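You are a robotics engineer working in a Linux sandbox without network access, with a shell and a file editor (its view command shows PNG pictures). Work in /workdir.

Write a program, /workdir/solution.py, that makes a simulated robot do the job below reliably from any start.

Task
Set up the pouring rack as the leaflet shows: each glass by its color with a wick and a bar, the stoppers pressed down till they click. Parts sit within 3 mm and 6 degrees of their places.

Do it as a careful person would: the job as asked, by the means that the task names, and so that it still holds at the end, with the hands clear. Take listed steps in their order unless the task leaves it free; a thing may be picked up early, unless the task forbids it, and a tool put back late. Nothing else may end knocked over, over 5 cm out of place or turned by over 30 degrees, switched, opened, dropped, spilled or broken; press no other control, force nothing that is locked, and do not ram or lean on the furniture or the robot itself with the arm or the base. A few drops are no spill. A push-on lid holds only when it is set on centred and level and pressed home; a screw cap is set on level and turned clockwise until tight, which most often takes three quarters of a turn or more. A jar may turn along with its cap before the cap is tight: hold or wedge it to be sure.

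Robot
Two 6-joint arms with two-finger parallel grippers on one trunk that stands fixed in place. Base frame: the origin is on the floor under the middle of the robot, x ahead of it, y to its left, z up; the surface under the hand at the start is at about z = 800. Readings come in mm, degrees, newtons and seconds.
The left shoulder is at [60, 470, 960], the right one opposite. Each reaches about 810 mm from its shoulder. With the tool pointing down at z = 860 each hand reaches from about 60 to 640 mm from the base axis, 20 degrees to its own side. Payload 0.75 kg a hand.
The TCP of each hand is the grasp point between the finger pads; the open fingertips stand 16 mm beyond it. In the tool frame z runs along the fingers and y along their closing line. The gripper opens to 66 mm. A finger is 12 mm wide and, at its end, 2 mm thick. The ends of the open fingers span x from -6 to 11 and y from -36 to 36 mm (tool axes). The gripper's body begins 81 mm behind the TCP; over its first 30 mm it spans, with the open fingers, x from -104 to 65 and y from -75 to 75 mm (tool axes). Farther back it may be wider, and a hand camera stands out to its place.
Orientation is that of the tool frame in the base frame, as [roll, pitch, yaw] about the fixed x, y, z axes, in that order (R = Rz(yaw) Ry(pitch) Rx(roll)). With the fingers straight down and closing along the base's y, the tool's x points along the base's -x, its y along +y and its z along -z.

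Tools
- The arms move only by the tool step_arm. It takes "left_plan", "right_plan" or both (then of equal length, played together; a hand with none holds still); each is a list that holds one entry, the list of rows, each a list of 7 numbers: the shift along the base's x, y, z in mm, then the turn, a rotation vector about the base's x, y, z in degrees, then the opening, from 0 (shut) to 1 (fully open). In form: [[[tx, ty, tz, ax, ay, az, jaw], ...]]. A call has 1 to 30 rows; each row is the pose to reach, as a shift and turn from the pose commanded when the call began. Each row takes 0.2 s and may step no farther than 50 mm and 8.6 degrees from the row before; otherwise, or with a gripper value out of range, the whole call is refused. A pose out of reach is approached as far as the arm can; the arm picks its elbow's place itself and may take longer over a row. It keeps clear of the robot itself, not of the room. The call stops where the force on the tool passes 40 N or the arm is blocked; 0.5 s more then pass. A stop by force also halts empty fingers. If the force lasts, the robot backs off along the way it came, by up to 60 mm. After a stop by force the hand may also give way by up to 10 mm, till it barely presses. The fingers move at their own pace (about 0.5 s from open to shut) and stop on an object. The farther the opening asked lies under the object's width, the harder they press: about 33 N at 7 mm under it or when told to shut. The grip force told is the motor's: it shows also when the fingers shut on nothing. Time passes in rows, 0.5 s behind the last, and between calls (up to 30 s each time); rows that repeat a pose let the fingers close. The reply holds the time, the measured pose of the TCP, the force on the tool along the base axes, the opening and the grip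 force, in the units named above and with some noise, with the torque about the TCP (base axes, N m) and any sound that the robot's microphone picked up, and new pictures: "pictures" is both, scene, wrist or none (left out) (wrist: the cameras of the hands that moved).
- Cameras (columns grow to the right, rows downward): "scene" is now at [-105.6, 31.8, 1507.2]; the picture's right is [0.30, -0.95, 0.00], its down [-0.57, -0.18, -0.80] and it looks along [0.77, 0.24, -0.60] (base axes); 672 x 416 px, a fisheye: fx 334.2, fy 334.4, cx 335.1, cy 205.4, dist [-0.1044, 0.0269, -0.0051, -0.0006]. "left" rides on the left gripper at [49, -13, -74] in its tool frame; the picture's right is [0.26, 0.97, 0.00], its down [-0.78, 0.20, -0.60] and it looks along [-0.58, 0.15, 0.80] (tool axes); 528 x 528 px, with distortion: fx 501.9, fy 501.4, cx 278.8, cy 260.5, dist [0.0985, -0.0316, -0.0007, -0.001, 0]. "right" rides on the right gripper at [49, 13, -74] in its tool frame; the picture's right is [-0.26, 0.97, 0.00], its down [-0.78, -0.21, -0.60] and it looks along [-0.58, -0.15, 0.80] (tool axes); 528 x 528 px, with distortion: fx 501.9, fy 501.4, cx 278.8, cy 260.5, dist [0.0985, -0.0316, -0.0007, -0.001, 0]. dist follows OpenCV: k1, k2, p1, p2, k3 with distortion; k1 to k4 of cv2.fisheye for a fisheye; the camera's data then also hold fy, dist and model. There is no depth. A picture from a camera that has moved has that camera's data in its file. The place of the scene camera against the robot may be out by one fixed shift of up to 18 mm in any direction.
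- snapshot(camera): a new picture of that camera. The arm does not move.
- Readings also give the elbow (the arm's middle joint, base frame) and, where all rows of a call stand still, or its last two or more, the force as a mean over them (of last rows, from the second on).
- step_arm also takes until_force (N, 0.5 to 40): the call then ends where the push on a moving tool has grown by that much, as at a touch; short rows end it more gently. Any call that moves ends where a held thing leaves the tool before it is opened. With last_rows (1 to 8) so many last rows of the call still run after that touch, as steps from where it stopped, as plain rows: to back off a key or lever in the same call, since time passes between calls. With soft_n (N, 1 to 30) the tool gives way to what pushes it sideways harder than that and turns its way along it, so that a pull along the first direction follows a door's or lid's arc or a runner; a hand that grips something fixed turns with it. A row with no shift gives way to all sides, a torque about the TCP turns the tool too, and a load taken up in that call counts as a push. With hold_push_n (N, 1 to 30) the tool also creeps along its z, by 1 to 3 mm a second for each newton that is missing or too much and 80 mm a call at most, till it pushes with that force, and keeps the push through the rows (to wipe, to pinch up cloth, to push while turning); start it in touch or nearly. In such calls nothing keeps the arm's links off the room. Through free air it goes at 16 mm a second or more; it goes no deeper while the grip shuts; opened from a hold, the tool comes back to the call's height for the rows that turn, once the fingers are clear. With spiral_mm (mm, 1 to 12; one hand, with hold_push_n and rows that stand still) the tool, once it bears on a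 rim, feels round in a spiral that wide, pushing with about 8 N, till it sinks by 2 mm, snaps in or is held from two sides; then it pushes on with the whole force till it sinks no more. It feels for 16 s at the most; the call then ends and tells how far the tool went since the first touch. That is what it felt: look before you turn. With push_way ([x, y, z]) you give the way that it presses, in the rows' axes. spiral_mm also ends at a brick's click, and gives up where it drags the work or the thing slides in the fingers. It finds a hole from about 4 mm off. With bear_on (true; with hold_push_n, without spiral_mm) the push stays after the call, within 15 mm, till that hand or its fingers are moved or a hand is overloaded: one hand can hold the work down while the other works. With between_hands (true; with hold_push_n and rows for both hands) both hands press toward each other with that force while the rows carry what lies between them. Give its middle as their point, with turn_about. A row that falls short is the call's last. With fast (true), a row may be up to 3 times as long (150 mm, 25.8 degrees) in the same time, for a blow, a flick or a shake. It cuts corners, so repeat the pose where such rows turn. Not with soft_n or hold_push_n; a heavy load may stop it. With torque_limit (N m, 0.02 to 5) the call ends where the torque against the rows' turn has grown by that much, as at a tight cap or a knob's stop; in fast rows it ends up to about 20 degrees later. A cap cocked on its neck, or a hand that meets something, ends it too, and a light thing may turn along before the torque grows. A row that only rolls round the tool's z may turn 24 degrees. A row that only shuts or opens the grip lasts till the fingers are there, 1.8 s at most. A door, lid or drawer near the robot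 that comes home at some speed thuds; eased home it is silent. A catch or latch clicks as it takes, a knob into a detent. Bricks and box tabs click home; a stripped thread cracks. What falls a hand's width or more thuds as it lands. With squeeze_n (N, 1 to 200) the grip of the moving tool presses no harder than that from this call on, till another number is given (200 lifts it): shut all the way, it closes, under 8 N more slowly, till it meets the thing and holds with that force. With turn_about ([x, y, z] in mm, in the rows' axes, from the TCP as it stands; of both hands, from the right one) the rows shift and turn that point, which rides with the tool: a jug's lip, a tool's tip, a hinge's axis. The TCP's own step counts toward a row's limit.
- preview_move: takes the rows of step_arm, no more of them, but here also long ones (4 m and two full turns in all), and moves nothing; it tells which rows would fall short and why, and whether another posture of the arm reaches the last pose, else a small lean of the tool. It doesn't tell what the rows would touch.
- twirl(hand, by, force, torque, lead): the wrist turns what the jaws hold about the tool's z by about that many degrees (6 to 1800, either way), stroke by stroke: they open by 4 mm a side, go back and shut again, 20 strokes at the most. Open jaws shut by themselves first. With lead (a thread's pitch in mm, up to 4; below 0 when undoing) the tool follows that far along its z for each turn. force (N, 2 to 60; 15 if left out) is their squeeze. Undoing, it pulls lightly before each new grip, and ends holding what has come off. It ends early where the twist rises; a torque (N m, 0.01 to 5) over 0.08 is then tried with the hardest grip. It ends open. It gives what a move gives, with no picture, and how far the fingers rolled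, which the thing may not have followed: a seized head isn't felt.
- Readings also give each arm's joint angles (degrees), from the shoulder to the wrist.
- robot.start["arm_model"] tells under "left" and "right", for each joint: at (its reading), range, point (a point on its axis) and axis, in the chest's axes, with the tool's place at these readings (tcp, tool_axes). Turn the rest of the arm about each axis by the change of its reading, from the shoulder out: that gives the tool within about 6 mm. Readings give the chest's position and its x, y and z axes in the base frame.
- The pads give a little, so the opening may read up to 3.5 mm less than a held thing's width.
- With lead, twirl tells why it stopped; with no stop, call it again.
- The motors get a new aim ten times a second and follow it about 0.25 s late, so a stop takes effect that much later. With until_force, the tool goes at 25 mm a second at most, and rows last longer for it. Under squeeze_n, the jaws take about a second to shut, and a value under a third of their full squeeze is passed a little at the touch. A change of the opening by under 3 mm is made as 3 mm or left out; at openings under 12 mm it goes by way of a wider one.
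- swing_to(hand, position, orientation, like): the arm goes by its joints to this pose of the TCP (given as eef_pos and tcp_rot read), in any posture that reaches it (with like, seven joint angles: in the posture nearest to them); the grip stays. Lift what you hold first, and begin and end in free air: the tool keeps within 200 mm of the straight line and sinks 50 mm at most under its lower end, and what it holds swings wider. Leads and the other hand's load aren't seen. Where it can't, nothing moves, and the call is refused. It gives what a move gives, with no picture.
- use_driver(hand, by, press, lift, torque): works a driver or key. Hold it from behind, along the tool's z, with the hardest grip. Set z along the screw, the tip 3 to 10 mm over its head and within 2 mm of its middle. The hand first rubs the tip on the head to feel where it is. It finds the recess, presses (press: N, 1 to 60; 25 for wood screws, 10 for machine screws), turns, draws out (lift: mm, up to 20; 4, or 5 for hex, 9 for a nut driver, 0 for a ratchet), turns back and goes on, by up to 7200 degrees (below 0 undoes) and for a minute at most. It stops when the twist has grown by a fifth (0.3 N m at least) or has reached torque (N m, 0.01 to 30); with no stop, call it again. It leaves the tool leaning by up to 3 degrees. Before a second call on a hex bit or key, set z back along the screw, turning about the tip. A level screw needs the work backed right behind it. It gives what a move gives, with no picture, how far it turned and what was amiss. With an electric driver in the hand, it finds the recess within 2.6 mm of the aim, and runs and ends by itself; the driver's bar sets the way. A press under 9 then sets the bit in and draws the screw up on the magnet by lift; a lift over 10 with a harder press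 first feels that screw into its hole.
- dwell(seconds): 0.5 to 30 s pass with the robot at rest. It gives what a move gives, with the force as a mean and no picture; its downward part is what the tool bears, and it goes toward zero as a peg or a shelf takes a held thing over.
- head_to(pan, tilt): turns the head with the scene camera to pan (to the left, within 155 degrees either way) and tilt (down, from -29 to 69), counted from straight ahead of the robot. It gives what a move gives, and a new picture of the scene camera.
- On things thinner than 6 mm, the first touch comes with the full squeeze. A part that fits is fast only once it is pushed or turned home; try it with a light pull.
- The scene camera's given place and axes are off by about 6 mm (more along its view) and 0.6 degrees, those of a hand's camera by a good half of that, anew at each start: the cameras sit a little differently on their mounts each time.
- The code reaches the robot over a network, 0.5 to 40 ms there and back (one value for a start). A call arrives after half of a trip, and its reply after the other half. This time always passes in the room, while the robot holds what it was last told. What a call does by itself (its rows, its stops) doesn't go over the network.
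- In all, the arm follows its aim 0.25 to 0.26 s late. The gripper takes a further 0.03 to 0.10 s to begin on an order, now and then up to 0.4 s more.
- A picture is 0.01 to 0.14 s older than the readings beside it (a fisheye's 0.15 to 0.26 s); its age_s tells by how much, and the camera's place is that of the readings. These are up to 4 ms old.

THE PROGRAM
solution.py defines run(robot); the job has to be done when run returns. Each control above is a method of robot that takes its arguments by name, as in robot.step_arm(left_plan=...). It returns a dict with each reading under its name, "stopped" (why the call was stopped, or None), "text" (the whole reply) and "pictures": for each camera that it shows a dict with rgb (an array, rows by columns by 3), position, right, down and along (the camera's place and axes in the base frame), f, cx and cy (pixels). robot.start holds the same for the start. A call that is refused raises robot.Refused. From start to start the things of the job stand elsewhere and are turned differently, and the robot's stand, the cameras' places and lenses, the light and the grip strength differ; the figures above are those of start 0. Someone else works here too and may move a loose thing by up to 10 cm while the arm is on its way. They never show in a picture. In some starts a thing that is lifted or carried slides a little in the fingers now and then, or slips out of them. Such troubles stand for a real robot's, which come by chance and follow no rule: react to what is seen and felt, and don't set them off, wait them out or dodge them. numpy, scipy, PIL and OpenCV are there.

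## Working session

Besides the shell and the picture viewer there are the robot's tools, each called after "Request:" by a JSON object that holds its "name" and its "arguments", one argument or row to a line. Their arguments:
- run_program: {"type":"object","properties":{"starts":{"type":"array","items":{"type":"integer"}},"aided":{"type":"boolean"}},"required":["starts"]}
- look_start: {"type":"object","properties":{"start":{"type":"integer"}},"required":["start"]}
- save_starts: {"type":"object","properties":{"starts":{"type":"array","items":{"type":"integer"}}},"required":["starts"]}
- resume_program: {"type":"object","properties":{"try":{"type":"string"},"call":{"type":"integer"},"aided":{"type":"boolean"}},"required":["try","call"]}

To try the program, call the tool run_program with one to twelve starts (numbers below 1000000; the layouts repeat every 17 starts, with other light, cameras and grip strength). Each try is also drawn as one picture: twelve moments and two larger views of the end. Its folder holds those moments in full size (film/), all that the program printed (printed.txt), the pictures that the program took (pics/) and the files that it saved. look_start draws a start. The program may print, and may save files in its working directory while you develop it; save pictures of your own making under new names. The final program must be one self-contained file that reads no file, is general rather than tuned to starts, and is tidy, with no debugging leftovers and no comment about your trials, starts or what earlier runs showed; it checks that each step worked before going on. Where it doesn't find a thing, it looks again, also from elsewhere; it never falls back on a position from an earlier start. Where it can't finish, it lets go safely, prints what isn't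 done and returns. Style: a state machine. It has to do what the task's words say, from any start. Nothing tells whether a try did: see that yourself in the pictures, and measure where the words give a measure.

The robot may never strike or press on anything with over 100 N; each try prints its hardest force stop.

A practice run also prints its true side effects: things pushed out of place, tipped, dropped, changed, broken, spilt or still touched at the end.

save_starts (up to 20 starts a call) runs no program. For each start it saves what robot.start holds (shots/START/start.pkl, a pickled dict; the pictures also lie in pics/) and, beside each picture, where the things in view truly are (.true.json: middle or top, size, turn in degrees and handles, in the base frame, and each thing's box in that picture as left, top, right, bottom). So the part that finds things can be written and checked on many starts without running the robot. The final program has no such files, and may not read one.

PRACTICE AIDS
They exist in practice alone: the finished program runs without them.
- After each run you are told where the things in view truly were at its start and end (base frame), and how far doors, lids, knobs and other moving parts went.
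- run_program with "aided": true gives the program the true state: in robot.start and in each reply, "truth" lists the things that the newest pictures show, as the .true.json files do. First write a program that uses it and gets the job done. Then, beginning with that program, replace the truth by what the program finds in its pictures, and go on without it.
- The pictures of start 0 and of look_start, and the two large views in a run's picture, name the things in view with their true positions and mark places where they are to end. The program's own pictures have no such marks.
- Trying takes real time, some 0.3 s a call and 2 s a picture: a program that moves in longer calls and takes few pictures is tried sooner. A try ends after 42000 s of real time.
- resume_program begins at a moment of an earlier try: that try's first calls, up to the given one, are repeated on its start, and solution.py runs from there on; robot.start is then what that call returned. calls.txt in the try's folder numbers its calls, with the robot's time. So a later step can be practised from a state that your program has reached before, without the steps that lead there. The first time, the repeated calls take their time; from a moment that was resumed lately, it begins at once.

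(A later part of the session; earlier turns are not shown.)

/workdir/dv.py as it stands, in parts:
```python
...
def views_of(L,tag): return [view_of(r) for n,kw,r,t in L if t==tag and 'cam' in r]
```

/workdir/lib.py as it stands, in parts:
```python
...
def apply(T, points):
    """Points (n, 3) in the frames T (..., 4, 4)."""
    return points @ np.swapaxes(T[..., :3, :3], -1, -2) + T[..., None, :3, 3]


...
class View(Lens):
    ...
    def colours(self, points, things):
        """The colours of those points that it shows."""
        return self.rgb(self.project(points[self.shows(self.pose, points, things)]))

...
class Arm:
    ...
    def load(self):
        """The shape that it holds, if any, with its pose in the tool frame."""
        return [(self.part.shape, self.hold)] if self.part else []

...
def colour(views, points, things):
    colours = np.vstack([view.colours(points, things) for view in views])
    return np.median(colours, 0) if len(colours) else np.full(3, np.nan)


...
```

```bash
cd /workdir; cat src/10_geo* src/20_sh* src/30_vi*; cat sub.py; cat dev.py; cat tmp/cs.sh
```

```text
# ---------------------------------------------------------------------------------- geometry

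X, Y, Z = np.eye(3)


def rot(vector):
    """Rotation matrices of rotation vectors."""
    vector = np.asarray(vector, float)
    matrices = Rotation.from_rotvec(vector.reshape(-1, 3), degrees=True).as_matrix()
    return matrices.reshape(vector.shape[:-1] + (3, 3))


def about(axis, angle):
    return rot(np.multiply.outer(angle, axis))


def rotvec(R):
    return Rotation.from_matrix(R.reshape(-1, 3, 3)).as_rotvec(degrees=True).reshape(R.shape[:-1])


def pose(p=(0, 0, 0), R=np.eye(3)):
    p = np.asarray(p, float)
    T = np.zeros(np.broadcast_shapes(p.shape[:-1], R.shape[:-2]) + (4, 4))
    T[..., :3, :3], T[..., :3, 3], T[..., 3, 3] = R, p, 1
    return T


def upright(p, yaw=0.0):
    return pose(p, about(Z, yaw))


def twist(x):
    """The pose of a shift x[:3] and a turn x[3:]."""
    return pose(x[..., :3], rot(x[..., 3:]))


def untwist(T):
    return np.concatenate([T[..., :3, 3], rotvec(T[..., :3, :3])], -1)


def shifted(T, by):
    return pose(by) @ T


def apply(T, points):
    """Points (n, 3) in the frames T (..., 4, 4)."""
    return points @ np.swapaxes(T[..., :3, :3], -1, -2) + T[..., None, :3, 3]


def unit(v):
    return v / np.maximum(norm(v, axis=-1, keepdims=True), 1e-9)


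def wrap(angle, period=360.0):
    return (angle + period / 2) % period - period / 2


def heading(v):
    return np.degrees(np.arctan2(v[..., 1], v[..., 0]))


def tilt(T):
    return np.degrees(np.arccos(np.clip(T[..., 2, 2], -1, 1)))


def pointing(azimuth, lean):
    """Tool axes with the camera toward `azimuth` and the fingers leaning that way from straight down."""
    return about(Z, azimuth) @ about(Y, -np.asarray(lean, float)) @ np.diag([1.0, -1.0, -1.0])


def line(start, end, step=12.0, swing=5.0):
    """Poses from start (left out) to end."""
    shift, turn = end[:3, 3] - start[:3, 3], rotvec(end[:3, :3] @ start[:3, :3].T)
    count = int(max(norm(shift) / step, norm(turn) / swing)) + 1
    part = np.arange(1, count + 1)[:, None] / count
    return pose(start[:3, 3] + part * shift, rot(part * turn) @ start[:3, :3])


def doubt(spread, frame=np.eye(4)):
    """The covariance of a pose that may be off by `spread` along and about the axes of a frame fixed to it."""
    R, p = frame[:3, :3], frame[:3, 3]
    carried = np.block([[R, np.radians(np.cross(p, R.T).T)], [0 * R, R]])
    return carried @ np.diag(np.square(spread)) @ carried.T + 1e-5 * np.eye(6)


# ------------------------------------------------------------------------------------ shapes

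class Hull:
    """The convex solid round some corners."""

    def __init__(self, corners):
        self.corners = np.array(corners, float)
        self.planes = np.unique(ConvexHull(self.corners).equations.round(6), axis=0)

    def distance(self, points):
        heights = self.planes[:, :3] @ points.reshape(-1, 3).T + self.planes[:, 3:]
        return heights.max(0).reshape(points.shape[:-1])

    def edges(self, spacing):
        touching = abs(self.corners @ self.planes[:, :3].T + self.planes[:, 3]) < 1e-2
        return np.vstack([segment(self.corners[i], self.corners[j], spacing)
                          for i, j in itertools.combinations(range(len(touching)), 2)
                          if (touching[i] & touching[j]).sum() > 1])

    def flanks(self, spacing, eye=None):
        return np.zeros((0, 6))


class Taper:
    """An upright cylinder or cone, from radius r0 at height z0 to r1 at z1."""

    def __init__(self, z0, r0, z1, r1, at=(0, 0)):
        self.ends = [(np.r_[at, z0], r0), (np.r_[at, z1], r1)]
        self.middle, self.half = np.r_[at, (z0 + z1) / 2], (z1 - z0) / 2
        self.radius, self.slope = (r0 + r1) / 2, (r1 - r0) / (z1 - z0)

    def distance(self, points):
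        x, y, z = np.moveaxis(points - self.middle, -1, 0)
        side = (np.hypot(x, y) - self.radius - self.slope * z) / np.hypot(1, self.slope)
        return np.maximum(side, abs(z) - self.half)

    def edges(self, spacing):
        return np.vstack([ring(centre, radius, spacing) for centre, radius in self.ends])

    def flanks(self, spacing, eye=None):
        """Lines up its side: all round, or the two that bound it as seen from `eye`."""
        if eye is None:
            angles = np.linspace(0, 360, max(3, int(6.3 * self.radius / spacing)), endpoint=False)
        else:
            eye = eye - self.middle
            cosine = (self.radius + self.slope * eye[2]) / max(norm(eye[:2]), 1e-6)
            if abs(cosine) > 0.95:
                return np.zeros((0, 6))
            angles = heading(eye) + np.degrees(np.arccos(cosine)) * np.array([-1, 1])
        return np.vstack([segment(*(centre + radius * out for centre, radius in self.ends), spacing)
                          for out in about(Z, angles)[..., 0]])


def block(xs, ys, zs):
    return Hull(list(itertools.product(xs, ys, zs)))


def segment(a, b, spacing):
    """Rows of a point and the direction of the edge that it lies on."""
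    count = max(2, int(norm(b - a) / spacing))
    return np.c_[a + (np.arange(count)[:, None] + 0.5) / count * (b - a), np.tile(unit(b - a), (count, 1))]


def ring(centre, radius, spacing):
    axes = about(Z, np.linspace(0, 360, max(10, int(6.3 * radius / spacing)), endpoint=False))
    return np.c_[centre + radius * axes[..., 0], axes[..., 1]]


class Shape:
    """Solids less holes, with painted marks; its origin is the middle of its underside."""

    def __init__(self, solids, holes=(), marks=(), spacing=2.0):
        self.solids, self.holes, self.spacing = solids, holes, spacing
        edges = np.vstack([piece.edges(spacing) for piece in (*solids, *holes)])
        across = unit(np.cross(edges[:, 3:], [0.36, 0.48, 0.8]))
        turns = rot(np.multiply.outer(np.arange(0, 360, 10), edges[:, 3:]))
        filled = (self.distance(edges[:, :3] + 0.3 * (turns @ across[..., None])[..., 0]) < 0).mean(0)
        self.creases = np.vstack([edges[(filled > 0.1) & (filled < 0.44)], *marks])
        self.skin = np.vstack([lines(max(spacing, 6))[:, :3] for solid in solids
                               for lines in (solid.edges, solid.flanks)])
        self.centre = (self.skin.min(0) + self.skin.max(0)) / 2
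        self.size = norm(self.skin - self.centre, axis=1).max()

    def distance(self, points):
        """At least so far the points are from it; below zero inside."""
        d = np.min([solid.distance(points) for solid in self.solids], 0)
        for hole in self.holes:
            d = np.maximum(d, -hole.distance(points))
        return d

    def hides(self, points, eye, margin):
        """Whether the line from each point to the eye comes nearer to it than `margin`."""
        ways, length = unit(eye - points), norm(eye - points, axis=1)
        along = ((self.centre - points) * ways).sum(1)
        open_ = np.flatnonzero(norm(points + along[:, None] * ways - self.centre, axis=1) < self.size + margin)
        gone, hidden = np.maximum(along - self.size - margin, 0.3), np.zeros(len(points), bool)
        end = np.minimum(along + self.size + margin, length - 25)
        while len(open_ := open_[gone[open_] < end[open_]]):
            d = self.distance(points[open_] + gone[open_, None] * ways[open_]) - margin
            hidden[open_] = d < 0
            gone[open_] += np.maximum(d, np.minimum(0.3 + 0.2 * gone[open_], 2.0))
            open_ = open_[d >= 0]
        return hidden

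    def outline(self, eye):
        """The edges that are seen from `eye`."""
        flanks = np.vstack([solid.flanks(self.spacing, eye) for solid in self.solids])
        edges = np.vstack([self.creases, flanks[abs(self.distance(flanks[:, :3])) < 0.1]])
        endways = abs((unit(eye - edges[:, :3]) * edges[:, 3:]).sum(1)) > 0.985
        return edges[~endways & ~self.hides(edges[:, :3], eye, -0.12)]

    def gap(self, poses, other, enough):
        """How near it comes to another shape from each of these poses in that one's frame, up to `enough`."""
        back = inv(poses)
        near = np.maximum(other.distance(apply(poses, self.centre[None])[:, 0]) - self.size,
                          self.distance(apply(back, other.centre[None])[:, 0]) - other.size) < enough
        gaps = np.full(len(poses), float(enough))
        if near.any():
            gaps[near] = np.minimum(other.distance(apply(poses[near], self.skin)).min(1),
                                    self.distance(apply(back[near], other.skin)).min(1))
        return np.minimum(gaps, enough)


# ------------------------------------------------------------------------------------ vision

def camera_pose(picture):
    u, _, vt = np.linalg.svd(np.c_[picture["right"], picture["down"], picture["along"]])
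    return pose(picture["position"], u @ vt)


def sample(image, pixels):
    """The image at a list or a grid of pixels."""
    grid = pixels.astype(np.float32)[:, None] if pixels.ndim == 2 else pixels.astype(np.float32)
    values = cv2.remap(image, grid, None, cv2.INTER_LINEAR, borderMode=cv2.BORDER_REPLICATE) if grid.size else []
    return np.reshape(values, pixels.shape[:-1] + image.shape[2:]).astype(np.float32)


class Lens:
    """A camera, and the shapes (with poses in its axes) that ride in front of it."""

    def __init__(self, picture, riders=()):
        self.riders, self.size = riders, np.array(picture["rgb"].shape[1::-1])
        self.focal = np.array([picture["f"], picture["fy"]])
        self.middle = np.array([picture["cx"], picture["cy"]])
        self.dist, self.fisheye = np.array(picture["dist"]), picture["model"] == "fisheye"

    def pixels(self, points):
        """Where points given in its axes appear."""
        x, y, z = np.moveaxis(points, -1, 0)
        x, y, k = x / np.maximum(z, 1), y / np.maximum(z, 1), self.dist
        r2 = x * x + y * y + 1e-12
        if self.fisheye:
            angle = np.arctan(r2 ** 0.5)
            scale = angle * np.polyval([*k[::-1], 1], angle ** 2) / r2 ** 0.5
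            return np.stack([x * scale, y * scale], -1) * self.focal + self.middle
        scale = np.polyval([k[4], k[1], k[0], 1], np.minimum(r2, 1.5))
        bent = [x * scale + 2 * k[2] * x * y + k[3] * (r2 + 2 * x * x),
                y * scale + 2 * k[3] * x * y + k[2] * (r2 + 2 * y * y)]
        return np.stack(bent, -1) * self.focal + self.middle

    def shows(self, cameras, points, things=(), border=4):
        """Which points it shows from each of some poses, unhidden by the riders and the things."""
        local = apply(inv(cameras), points)
        pixels = self.pixels(local)
        shown = ((pixels > border) & (pixels < self.size - 1 - border)).all(-1)
        points, eyes = np.broadcast_arrays(points, cameras[..., None, :3, 3])
        for group, targets, origins, margin in ((self.riders, local, 0 * local, 0.6), (things, points, eyes, -0.2)):
            for shape, T in group:
                shown[shown] = ~shape.hides(apply(inv(T), targets[shown]), apply(inv(T), origins[shown]), margin)
        return shown


class View(Lens):
    """A picture and the true pose of its camera."""

    def __init__(self, picture, camera, riders=()):
        super().__init__(picture, riders)
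        self.pose = camera
        self.image = cv2.GaussianBlur(picture["rgb"].astype(np.uint16) * 256, (0, 0), 0.7)
        self.light = cv2.GaussianBlur(cv2.transform(picture["rgb"], np.full((1, 3), 1 / 3)), (0, 0), 5)
        shade = np.log(self.image[:, ::3] / 256 + 25)
        self.grain = max(float(np.median(norm(shade[2:] - shade[:-2], axis=-1))), 0.015)

    def project(self, points):
        return self.pixels((points - self.pose[:3, 3]) @ self.pose[:3, :3])

    def rgb(self, pixels):
        return sample(self.image, pixels) / 256

    def shade(self, pixels):
        return np.log(self.rgb(pixels) + 25)

    def outline(self, shape, T, things):
        edges = shape.outline(apply(inv(T), self.pose[None, :3, 3])[0])
        return edges[self.shows(self.pose, apply(T, edges[:, :3]), things)]

    def colours(self, points, things):
        """The colours of those points that it shows."""
        return self.rgb(self.project(points[self.shows(self.pose, points, things)]))

    def ridge(self, points, aside, things):
        """Of those points of a line that it shows from the side, which differ in colour from what lies around."""
        across = np.cross(unit(points[-1] - points[0]), unit(points[0] - self.pose[:3, 3]))
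        points = points[self.shows(self.pose, points, things) & (norm(across) > 0.18)]
        across = aside * unit(across)
        left, middle, right = (self.shade(self.project(points + side * across)) for side in (-1, 0, 1))
        contrast = np.minimum(norm(middle - left, axis=1), norm(middle - right, axis=1))
        return contrast > np.maximum(0.15, 1.5 * norm(left - right, axis=1))

    def profiles(self, edges, T, offsets):
        """The contrast across each edge at offsets (px) from it, and how far it moves as T is twisted."""
        pixels = self.project(apply(T, edges[:, :3]))
        along = unit(self.project(apply(T, edges[:, :3] + 0.05 * edges[:, 3:])) - pixels)
        across = np.c_[along[:, 1], -along[:, 0]]
        moved = self.project(apply(T @ twist(0.01 * np.eye(6)), edges[:, :3])) - pixels
        grid = pixels[:, None] + offsets[:, None] * across[:, None]
        steps = [self.rgb(grid + (aside * along + across)[:, None])
                 - self.rgb(grid + (aside * along - across)[:, None]) for aside in (-2, 0, 2)]
        contrast = norm(np.mean(steps, 0), axis=-1) - 0.7 * norm(np.std(steps, 0), axis=-1)
        noise = 3 * self.grain * (sample(self.light, pixels)[:, None] + 25)
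        return np.maximum(contrast, 0) / noise, (moved * across).sum(-1).T / 0.01


class Fit:
    """The pose at which a shape's edges match those in some views.

    `prior` is the covariance of the guess. `matched` is the share of the visible edges that were
    found, `worst` that share in the view where it is least. Neighbouring points of an edge err
    alike, so they count as no more than so many `clues`.
    """

    def __init__(self, shape, guess, prior, views, things=(), clues=np.inf):
        self.pose, self.guess, self.views, self.clues = guess, guess, views, clues
        self.covariance, self.firmness = prior, inv(prior)
        self.matched = self.worst = 0.0
        for stage in (self.search, self.refine):
            self.edges = [view.outline(shape, self.pose, things) for view in views]
            if sum(map(len, self.edges)) < 10:
                return
            stage()

    def profiles(self, offsets, every=1):
        pairs = [view.profiles(edges[::every], self.pose, offsets)
                 for view, edges in zip(self.views, self.edges) if len(edges)]
        return (np.vstack(column) for column in zip(*pairs))

    def search(self):
        """Narrows a cloud of trial poses down on the best match."""
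        draws = np.random.default_rng(0).normal(size=(3000, 6))
        cloud, offsets = self.covariance * 1.7, np.arange(-50.0, 51)
        for _ in range(6):
            contrast, slopes = self.profiles(offsets, sum(map(len, self.edges)) // 200 + 1)
            trials = draws @ np.linalg.cholesky(cloud).T
            shifts = trials @ slopes.T
            blur = np.clip(shifts.std() / 6, 0.7, 4)
            reward = cv2.GaussianBlur(contrast ** 2 / (1 + contrast ** 2), (0, 1), blur)
            scores = reward[np.arange(len(reward)), np.clip(np.rint(shifts) + 50, 0, 100).astype(int)].mean(1)
            strayed = untwist(inv(self.guess) @ self.pose) + trials
            best = trials[np.argsort(np.log(scores + 1e-6) - 0.008 * (strayed @ self.firmness * strayed).sum(1))[-30:]]
            self.pose = self.pose @ twist(best[-8:].mean(0))
            cloud = np.cov(best.T) + 0.1 * cloud

    def refine(self):
        offsets = np.arange(-5, 5.1, 0.5)
        for window in (2.5, 2.0, 1.5, 1.5):
            contrast, slopes = self.profiles(offsets)
            before, peak, after = contrast[:, :-2], contrast[:, 1:-1], contrast[:, 2:]
            weighted = np.sqrt(peak) * (peak >= np.maximum(before, after)) * np.exp(-0.5 * (offsets[1:-1] / window) ** 2)
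            pick = np.arange(len(peak)), weighted.argmax(1)
            before, peak, after = before[pick], peak[pick], after[pick]
            found = offsets[1:-1][pick[1]] + 0.25 * np.clip((before - after) / (before - 2 * peak + after - 1e-6), -1, 1)
            trust = peak ** 2 / (1 + peak ** 2) * (weighted[pick] > 0)
            strayed, step = untwist(inv(self.guess) @ self.pose), np.zeros(6)
            for _ in range(5):
                misses = found - slopes @ step
                weights = trust * min(1, self.clues / len(trust)) / (1 + (misses / (0.4 * window)) ** 2) ** 2
                self.covariance = inv(slopes.T * weights @ slopes + self.firmness)
                step = self.covariance @ (slopes.T @ (weights * found) - self.firmness @ strayed)
            self.pose = self.pose @ twist(step)
        hits = (abs(misses) < 1.2) & (trust > 0.35)
        by_view = np.split(hits, np.cumsum([len(edges) for edges in self.edges]))
        self.matched, self.worst = hits.mean(), min(some.mean() for some in by_view if len(some) > 4)


def scan(view, shape, levels, centre, reach, yaws, rest=np.eye(4), step=2.0, count=1):
    """Scores and poses, best first, at which the shape's outline from above matches the view.

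    The search covers a square that reaches so far from `centre`, with the shape resting on each of the levels.
    """
    face = shape.outline(apply(inv(rest), 1e5 * Z[None])[0])
    points, ways = apply(rest, face[:, :3]), face[:, 3:] @ rest[:3, :3].T
    height = points[(norm(points[:, :2], axis=1) + 0.01 * points[:, 2]).argmax(), 2]
    points, ways = (rows[abs(points[:, 2] - height) < 6] for rows in (points, ways))
    rim = int(norm(points[:, :2], axis=1).max() / step) + 2
    cells = int(reach / step)
    offsets = np.arange(-cells - rim, cells + rim + 1) * step
    ground = np.stack(np.meshgrid(centre[0] + offsets, centre[1] + offsets, 0.0, indexing="ij"), -1)[:, :, 0]
    trials, scores = list(itertools.product(levels, yaws)), []
    for level in levels:
        pixels = view.project(ground + (level + height) * Z)
        flat = view.shade(pixels)
        slope = (cv2.Sobel(flat, cv2.CV_32F, 0, 1) + 1j * cv2.Sobel(flat, cv2.CV_32F, 1, 0)) / 4
        field = (slope ** 2).sum(-1) / ((abs(slope) ** 2).sum(-1) + (4 * view.grain) ** 2)
        field *= ((pixels > 3) & (pixels < view.size - 4)).all(-1)
        field = cv2.GaussianBlur(np.dstack([field.real, field.imag]).astype(np.float32), (0, 0), 0.6)
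        for yaw in yaws:
            R = about(Z, yaw)
            i, j = np.rint((points @ R.T)[:, :2] / step + rim).astype(int).T
            doubled = 2 * np.radians(heading(ways @ R.T) + 90)
            stencil = np.zeros((2 * rim + 1, 2 * rim + 1, 2), np.float32)
            np.add.at(stencil, (i, j), np.c_[np.cos(doubled), np.sin(doubled)] / len(points))
            scores.append(cv2.matchTemplate(field, stencil, cv2.TM_CCORR))
    best, which, poses = np.max(scores, 0), np.argmax(scores, 0), []
    for _ in range(count):
        i, j = np.unravel_index(best.argmax(), best.shape)
        level, yaw = trials[which[i, j]]
        poses.append((best[i, j], upright(ground[i + rim, j + rim] + level * Z, yaw) @ rest))
        cv2.circle(best, (int(j), int(i)), int(0.7 * rim), -1.0, -1)
    return poses
def sub(f,*pairs):
    f='/workdir/src/'+f if not f.startswith('/') else f
    s=open(f).read()
    for a,b in pairs:
        assert s.count(a)==1,(f,a,s.count(a))
        s=s.replace(a,b)
    open(f,'w').write(s)
def between(f,a,b,new):
    f='/workdir/src/'+f if not f.startswith('/') else f
    s=open(f).read(); i=s.index(a); j=s.index(b,i) if b else len(s)
    open(f,'w').write(s[:i]+new+s[j:])
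REPLAY=None
import time,builtins
TRACE=open('trace.txt','w')
def tr(*a): print(*a,file=TRACE,flush=True)
def f1(v): return '['+' '.join('%.1f'%x for x in np.ravel(v))+']'
_look=Arm.look
def look(self):
    n=len(self.robot.log); tk=self.taken
    try: return _look(self)
    finally:
        self.robot.log[n][2].update(cam=self.tool@self.cal.mount(),tool=self.tool,width=self.width,hold=self.hold,held=self.part and self.part.kind.name)
        if self.part: tr('   hold@%d'%n,f1(untwist(self.hold@JOB.move.grip.pose)),'w',self.width,'SLIDE' if self.taken is not tk else '')
Arm.look=look
_fit=Fit.__init__
NAMES={id(RACK):'rack',id(MAT):'mat',id(LEAFLET):'leaflet',**{id(k.shape):k.name for k in KINDS}}
def fit(self,shape,guess,prior,views,things=(),**k):
    _fit(self,shape,guess,prior,views,things,**k); R=JOB.robot
    if R.tag not in('overview','calibrate','survey','search') and not k:
        d=np.r_[apply(self.pose,shape.centre[None])[0]-apply(guess,shape.centre[None])[0],rotvec(self.pose[:3,:3]@guess[:3,:3].T)]
        tr('     fit',NAMES[id(shape)],len(views),'%.2f/%.2f'%(self.matched,self.worst),f1(d))
        R.log[-1][2].setdefault('fits',[]).append((NAMES[id(shape)],self.pose,self.matched))
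Fit.__init__=fit
_ci=Arm.close_in
def close_in(self,point,target,R,height):
    _ci(self,point,target,R,height); tr('   close_in off',f1(self.off(point,target)),'rot',f1(rotvec(self.tool[:3,:3]@R.T)),'F',self.force,'q',self.q.round())
Arm.close_in=close_in
_cmd=Arm.command
def command(self,rows,rest=2,**how):
    try: _cmd(self,rows,rest,**how)
    finally:
        r=self.robot.log[-1][2]; r.update(tool=self.tool,side=self.side)
        if how: tr('   cmd@%d'%(len(self.robot.log)-1),'spiral F',self.force)
        if r.get('heard'): tr('   cmd@%d'%(len(self.robot.log)-1),r.get('heard'),'F',self.force)
Arm.command=command
_low=Arm.lower
def lower(self,point,target):
    F=self.force; _low(self,point,target); tr('   lower off',f1(self.off(point,target)),'dF %.1f'%(self.force-F))
Arm.lower=lower
_add=Calibration.add
def add(self,q,known,seen,cov):
    self.errs=getattr(self,'errs',[])+[norm(untwist(inv(known)@self.tool(q)@self.mount()@seen)[:3])]
    _add(self,q,known,seen,cov)
Calibration.add=add
def traced(name):
    f=getattr(Job,name)
    def g(self):
        self.robot.tag=name; t=time.process_time(); n=len(self.robot.log); m=self.move
        tr(f'{name}@{n-1}',*([m.part,m.arm.side,'lean',round(np.degrees(np.arctan2(m.grip.pose[0,2],-m.grip.pose[2,2]))),'from',m.part.centre.round(),'tilt',tilt(m.part.pose).round(),'to',m.place or m.to[:3,3].round()] if name=='locate' else []))
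        try: return f(self)
        except Trouble as e: tr('TROUBLE',name,len(self.robot.log)-1,e); raise
        finally:
            self.robot.log[-1][2]['bench']=dict(rack=self.bench.rack,mats=list(self.bench.mats),leaflet=self.bench.leaflet,parts=[(p.kind.name,p.pose,p.seat) for p in self.bench.parts if not p.held],placed=[bool(p.place) for p in self.bench.parts if not p.held])
            self.robot.log[-1][2]['cal']={a.side:a.cal.params for a in self.arms}
            if name=='calibrate': tr('  ',*[f1(getattr(a.cal,'errs',[])) for a in self.arms])
            if time.process_time()-t>8: tr('   cpu %.0f'%(time.process_time()-t))
    g.__name__=name
    setattr(Job,name,g)
for name in 'overview calibrate survey choose locate pick carry thread slide insert seat release verify recover search audit finish put_down let_go'.split():
    if hasattr(Job,name): traced(name)
def run(robot):
    global JOB
    R=Rec(robot,REPLAY); JOB=Job(R)
    try: JOB.run()
    finally:
        R.save(); import resource; print('calls',len(R.log),'cpu %.0f'%time.process_time(),'MB',resource.getrusage(0).ru_maxrss>>10)
#!/bin/bash
# compact trace: one line per move
awk '/^locate/{printf "\n%s",$0} /^TROUBLE|^search|^recover|^audit|^put_down|^let_go/{printf "\n  !! %s",$0} /close_in off/{printf " c%s,%s,%s",$3,$4,$5} /lower off/{printf " L%s,%s,%s/%s",$3,$4,$5,$7} /cmd@/{printf " %s%s",$2,$4} /^verify/{v=1} v&&/     fit/{printf " V%s:%s,%s,%s,%s,%s,%s",$4,$5,$6,$7,$8,$9,$10; v=0}' $1/trace.txt | sed 's/locate//; s/ of the [a-z]* seat//; s/from \[[^]]*\] //; s/tilt [01].0 //; s/[][]//g'; echo
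```

```bash
cd /workdir; cat dv.py; cat tmp/b1.py; cat rec.py; ls runs | tail -30; ls runs/023_start28
```

```text
"""dev drawing helpers"""
import sys; sys.path.insert(0,'/workdir')
from lib import *
import pickle,time
np.set_printoptions(suppress=True,linewidth=200,precision=2)
def load(run):
    import glob
    f=(glob.glob(f'/workdir/runs/{run}/log.pkl')+glob.glob(f'/workdir/runs/{run}*/log.pkl'))[0]; L=pickle.load(open(f,'rb'))
    for n,kw,r,t in L[1:]:
        for k,p in r.get('pictures',{}).items():
            if 'jpg' in p: r['pictures'][k]=Lazy(p,f)
    return L
class Lazy(dict):
    def __init__(s,p,f): dict.__init__(s,p); s.f=f
    def __missing__(s,k):
        assert k=='rgb'
        import glob,json,os
        d=os.path.dirname(s.f)
        if d not in INDEX: INDEX[d]=[(json.load(open(j)),j[:-4]+'png') for j in glob.glob(d+'/pics/*.json') if 'true' not in j]
        return cv2.imread([f for j,f in INDEX[d] if j['position']==list(s['position']) and j.get('age_s')==s.get('age_s')][0])[...,::-1].copy()
INDEX={}
def head(s):
    import glob
    return load(glob.glob(f'/workdir/runs/01[34]_start{s}')[0].split('/')[-1])
def draw(view,items,zoom=1,crop=None,things=(),text=None,flip=False):
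    im=(view.image>>8).astype(np.uint8); o=np.zeros(2)
    if crop is not None:
        c,h=crop; o=np.rint(np.array(c)-h); im=cv2.warpAffine(im,np.float32([[1,0,-o[0]],[0,1,-o[1]]]),(2*h,2*h))
    im=cv2.resize(im,None,fx=zoom,fy=zoom,interpolation=cv2.INTER_CUBIC)
    cols=[(255,0,255),(0,255,0),(0,200,255),(255,255,0)]
    for k,(shape,T) in enumerate(items):
        e=view.outline(shape,T,things) if isinstance(shape,Shape) else shape
        if len(e)==0: continue
        for p in (view.project(apply(T,e[:,:3]))-o+.5)*zoom-.5:
            if abs(p).max()<1e4: cv2.circle(im,(int(p[0]*16),int(p[1]*16)),14,cols[k%4],-1,cv2.LINE_AA,4)
    if flip: im=np.ascontiguousarray(im[::-1,::-1])
    if text: cv2.putText(im,text,(4,14),0,.45,(255,255,0),1,cv2.LINE_AA)
    return im
def sheet(ims,out,cols=3):
    h=max(i.shape[0] for i in ims);w=max(i.shape[1] for i in ims); rows=(len(ims)+cols-1)//cols
    S=np.zeros((rows*h,min(cols,len(ims))*w,3),np.uint8)
    for k,i in enumerate(ims): S[k//cols*h:k//cols*h+i.shape[0],k%cols*w:k%cols*w+i.shape[1]]=i
    cv2.imwrite(out,S[...,::-1])
KIND={k.name:k for k in KINDS}
def view_of(r):
    side,p=list(r['pictures'].items())[0]; back=inv(r['cam'])@r['tool']
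    riders=[(fingers(round(r['width'])),back)]+([(KIND[r['held']].shape,back@r['hold'])] if r.get('held') else [])
    v=View(p,r['cam'],riders); v.side=side; v.r=r; return v
def views_of(L,tag): return [view_of(r) for n,kw,r,t in L if t==tag and 'cam' in r]
"""b1.py RUNS: survey benchmark; merits of true and false candidates"""
from st import *
import lib,io
from multiprocessing import Pool
np.set_printoptions(precision=0)
def scene(run):
    L=load(run); i=max(i for i,x in enumerate(L) if x[3]=='survey'); B=L[i][2]['bench']
    b=Bench(); b.rack,b.mats,b.leaflet=B['rack'],B['mats'],B['leaflet']
    views=views_of(L,'survey'); truth=[]; rack=[x for x in L[0][2]['truth'] if x['name']=='pouring rack'][0]
    G=b.rack@inv(upright([*rack['centre'][:2],800],rack['yaw']+round((heading(b.rack[:3,0])-rack['yaw'])/90)*90))
    for n,kw,r,t in L[:i+1]:
        if t=='survey':
            for x in r.get('truth',[]):
                k=x['name'].split()[-1]
                if k in KIND:
                    c=apply(G,np.array([x['centre']]))[0]
                    if not any(kk==k and norm(c-cc)<6 for kk,cc,_ in truth): truth.append((k,c,x['tilt']))
    b.dots={s:np.ones(3) for s in SEATS}
    return b,views,truth
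def one(run):
    b,views,truth=scene(run); cand=[]; _bf=lib.best_fit
    def bf(bench,kind,T,seen,things):
        T,sure=_bf(bench,kind,T,seen,things); cand.append((kind,T,sure,len(seen))); return T,sure
    lib.best_fit=bf; t=time.process_time(); take_stock(b,views); lib.best_fit=_bf
    def true(kind,T): return [x for x in truth if x[0]==kind.name and norm((x[1]-apply(T,kind.shape.centre[None])[0])[:2])<12]
    out=f'{run[2:]} {len(views)}v {time.process_time()-t:.0f}s'
    for kind in KINDS:
        got=[(p,[c for c in cand if c[1] is p.pose][0]) for p in b.parts if p.kind is kind]
        good=[c[2] for p,c in got if true(kind,p.pose)]; bad=[c[2] for c in cand if c[0] is kind and not true(kind,c[1])]
        out+=f' | {kind.name[0]} {min(good,default=0):.2f} {max(bad,default=0):.2f}'
        for p,c in got:
            if not true(kind,p.pose): out+=f' FALSE{p.centre}t{tilt(p.pose):.0f}v{c[3]}'
            elif kind is STOPPER and abs(tilt(p.pose)-true(kind,p.pose)[0][2])>30: out+=f' TILT{tilt(p.pose):.0f}'
        if len(good)<kind.count: out+=f' MISS{kind.count-len(good)}'
    return out
if __name__=='__main__':
    with Pool(2) as P:
        for o in P.imap(one,sys.argv[1:]): print(o,flush=True)
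import pickle,glob,json
class Rec:
    """dev: records all replies; replays those of an earlier run up to a call"""
    def __init__(s,robot,replay=None):
        s.robot=robot; s.start=robot.start; s.Refused=robot.Refused; s.tag=''; s.old=[]
        if replay:
            d=f'/workdir/runs/{replay[0]}'; s.old=pickle.load(open(d+'/log.pkl','rb'))[:replay[1]+1]; s.start=s.old[0][2]
            s.index=[(json.load(open(j)),j[:-4]+'png') for j in glob.glob(d+'/pics/*.json') if 'true' not in j]
        s.log=[('start',{},dict(s.start),'')]
    def full(s,p):
        return p if 'rgb' in p else {**p,'rgb':cv2.imread([f for j,f in s.index if j['position']==list(p['position']) and j.get('age_s')==p.get('age_s')][0])[...,::-1].copy()}
    def __getattr__(s,name):
        def call(**kw):
            if len(s.log)<len(s.old):
                n,_,r,_=s.old[len(s.log)]; assert n==name,(len(s.log),n,name)
                r={**r,'pictures':{k:s.full(p) for k,p in r.get('pictures',{}).items()}}
            else: r=getattr(s.robot,name)(**kw)
            lean={k:{**{a:b for a,b in p.items() if a!='rgb'},'jpg':1} for k,p in r.get('pictures',{}).items()}
            s.log.append((name,kw,{**r,'pictures':lean},s.tag)); return r
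        return call
    def save(s): pickle.dump(s.log,open('log.pkl','wb'))
np.set_printoptions(suppress=True,linewidth=200,precision=2)
021_start27
021_start28
021_start29
021_start31
021_start32
021_start33
022_start22
022_start25
022_start26
022_start28
022_start29
022_start33
022_start34
022_start35
022_start38
022_start40
022_start41
022_start47
023_start22
023_start26
023_start28
023_start29
023_start33
023_start34
023_start35
023_start38
023_start40
023_start41
023_start47
023_start48
calls.txt
film
film.png
log.pkl
pics
printed.txt
solution.py
trace.txt
```

```bash
cd /workdir/tmp; export OMP_NUM_THREADS=1 OPENBLAS_NUM_THREADS=1; nproc; cat > bc.py <<'E'
from st import *
from multiprocessing import Pool
import glob,os
np.set_printoptions(precision=2)
SW=np.array([(x,0,9) for x in (-24,-17,-10,10,17,24)],float)
def one(run):
    L=load(run); i=max(i for i,x in enumerate(L) if x[3]=='survey'); B=L[i][2]['bench']
    views=views_of(L[:i+1],'survey'); out=[]
    for k,T,s in B['parts']:
        if k=='bar':
            cs=[colour([v],apply(T,SW),()) for v in views]; cs=np.array([c for c in cs if np.isfinite(c).all()])
            out.append(np.r_[cs.min(0),(cs[:,0]/cs[:,2]).min(),(cs[:,0]/cs[:,1]).min()])
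    return run,np.min(out,0)
if __name__=='__main__':
    runs=[os.path.basename(d) for d in sorted(glob.glob('../runs/02[13]_start*')) if os.path.exists(d+'/log.pkl')]
    with Pool(2) as P:
        for o in P.imap(one,runs): print(*o,flush=True)
E
python3 bc.py; cat st.py
```

```text
1
021_start19 [197.93 163.17 121.74   1.26   1.07]
021_start20 [147.8  125.09  95.98   1.19   1.01]
021_start22 [146.64 119.99  91.19   1.28   1.09]
021_start24 [171.41 147.08 117.03   1.09   1.02]
021_start25 [169.59 140.85 111.03   1.31   1.12]
021_start26 [199.24 186.14 148.76   1.13   1.  ]
021_start27 [153.57 124.96  94.31   1.39   1.15]
021_start28 [240.55 218.98 176.31   1.1    1.  ]
021_start29 [144.8  123.58  98.65   1.24   1.1 ]
021_start31 [97.26 86.56 74.23  1.17  1.06]
021_start32 [151.97 122.41  87.66   1.25   1.04]
021_start33 [140.32 114.34  81.3    1.43   1.14]
023_start22 [179.04 152.08 121.17   1.24   1.07]
023_start26 [162.6  150.49 117.11   1.16   1.  ]
023_start28 [142.16 113.69  83.64   1.17   1.01]
023_start29 [139.35 115.97  89.77   1.23   1.08]
023_start33 [135.64 109.91  76.91   1.43   1.14]
023_start34 [130.14 106.83  84.72   1.24   1.11]
023_start35 [147.87 124.54  94.02   1.17   1.  ]
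023_start38 [198.97 169.82 133.2    1.13   1.  ]
023_start40 [122.33  99.01  74.56   1.31   1.13]
023_start41 [155.11 148.1  122.74   1.05   1.  ]
023_start47 [183.74 163.32 131.56   1.21   1.05]
023_start48 [164.3  139.66 111.12   1.16   1.04]
"""job_at(run,i): the Job as it stood after call i"""
import sys,os; sys.path.insert(0,'/workdir'); sys.path.insert(0,'/workdir/tmp')
from dv import *
from scipy.optimize import least_squares
class Fake:
    class Refused(Exception): pass
    def __init__(s,start): s.start=start
def cal_params(L,arm):
    for n,kw,r,t in L[::-1]:
        if 'cal' in r: return r['cal'][arm.side]
    rows=[]
    for n,kw,r,t in L:
        if r.get('side')==arm.side and t not in('overview','calibrate') and 'tool' in r:
            arm.read(r); rows.append((arm.q,r['tool']))
    q,T=map(np.array,zip(*rows[::3]))
    p=least_squares(lambda p:np.r_[untwist(inv(T)@arm.cal.tool(q,p)).ravel(),1e-3*p],np.zeros(24)).x
    r=[r for n,kw,r,t in L if 'cam' in r and arm.side in r['pictures'] and t!='calibrate'][-1]
    p[18:]=untwist(inv(arm.cal.nominal_mount)@inv(r['tool'])@r['cam']); return p
def job_at(L,i):
    J=Job(Fake(L[0][2])); b=J.bench
    for arm in J.arms:
        arm.cal.params=cal_params(L,arm)
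        arm.read([r for n,kw,r,t in L[:i+1] if arm.side+'_eef_pos' in r][-1]); arm.sounds=[]
    J.arm=[a for a in J.arms if a.side==[r['side'] for n,kw,r,t in L[:i+1] if 'side' in r][-1]][0]
    B=[r['bench'] for n,kw,r,t in L[:i+1] if 'bench' in r][-1]; b.rack,b.mats,b.leaflet=B['rack'],B['mats'],B['leaflet']
    for (k,T,s),placed in zip(B['parts'],B['placed']):
        p=Part(KIND[k],T); p.seat=s; b.parts.append(p)
        if placed:
            pl=min((pl for st in J.steps for pl in st if pl.kind is p.kind),key=lambda pl:norm((b.rack@pl.local-T)[:3,3])); pl.part=p; p.place=pl
    return J
```

```bash
cd /workdir/tmp; export OMP_NUM_THREADS=1 OPENBLAS_NUM_THREADS=1; cat > bc2.py <<'E'
from st import *
import glob,os
np.set_printoptions(precision=0)
runs=[os.path.basename(d) for d in sorted(glob.glob('../runs/02[13]_start*')) if os.path.exists(d+'/log.pkl')]
for run in runs[::2]+['023_start28']:
    L=load(run); i=max(i for i,x in enumerate(L) if x[3]=='survey'); B=L[i][2]['bench']
    views=views_of(L[:i+1],'survey'); mx=np.mean([m[0,3] for m in B['mats']])
    out=[]
    for dx in (-115,-125,-135,-145,-155,-170,-190):
        P=np.array([(mx+dx,y,800) for y in range(-450,451,20)],float)
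        cs=np.vstack([v.colours(P,()) for v in views]); out.append(np.median(cs,0) if len(cs) else np.zeros(3))
    print(run,*out)
E
python3 bc2.py
```

```text
021_start19 [220. 170. 125.] [231. 181. 128.] [231. 184. 130.] [109.  91.  75.] [112.  95.  83.] [87. 75. 62.] [32. 25. 19.]
021_start22 [195. 154. 116.] [197. 157. 118.] [200. 161. 123.] [207. 168. 128.] [60. 53. 49.] [62. 55. 50.] [57. 49. 45.]
021_start25 [234. 182. 133.] [239. 185. 137.] [182. 142. 103.] [104.  90.  83.] [111.  98.  91.] [80. 69. 64.] [38. 31. 25.]
021_start27 [198. 155. 111.] [206. 161. 114.] [212. 168. 119.] [78. 65. 56.] [77. 68. 60.] [71. 62. 52.] [76. 66. 59.]
021_start29 [208. 178. 132.] [220. 180. 132.] [232. 186. 138.] [201. 171. 131.] [97. 88. 84.] [90. 81. 75.] [92. 84. 79.]
021_start32 [218. 175. 128.] [237. 187. 132.] [242. 192. 136.] [74. 61. 51.] [67. 59. 49.] [74. 64. 54.] [78. 66. 56.]
023_start22 [203. 159. 116.] [200. 158. 116.] [205. 163. 123.] [214. 173. 129.] [70. 59. 53.] [68. 61. 55.] [73. 62. 58.]
023_start28 [239. 198. 150.] [246. 202. 147.] [247. 206. 152.] [252. 215. 163.] [84. 72. 64.] [81. 72. 64.] [81. 70. 64.]
023_start33 [197. 157. 109.] [208. 167. 118.] [157. 124.  84.] [58. 51. 43.] [57. 50. 44.] [58. 52. 45.] [33. 26. 18.]
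023_start35 [216. 184. 137.] [221. 189. 144.] [222. 192. 146.] [56. 51. 46.] [52. 49. 45.] [53. 50. 46.] [31. 26. 21.]
023_start40 [175. 141. 102.] [192. 151. 110.] [193. 150. 106.] [57. 48. 42.] [56. 48. 41.] [55. 47. 42.] [58. 50. 43.]
023_start47 [217. 177. 133.] [224. 186. 140.] [219. 179. 134.] [116. 104.  88.] [93. 85. 80.] [91. 83. 79.] [38. 33. 28.]
023_start28 [239. 198. 150.] [246. 202. 147.] [247. 206. 152.] [252. 215. 163.] [84. 72. 64.] [81. 72. 64.] [81. 70. 64.]
```

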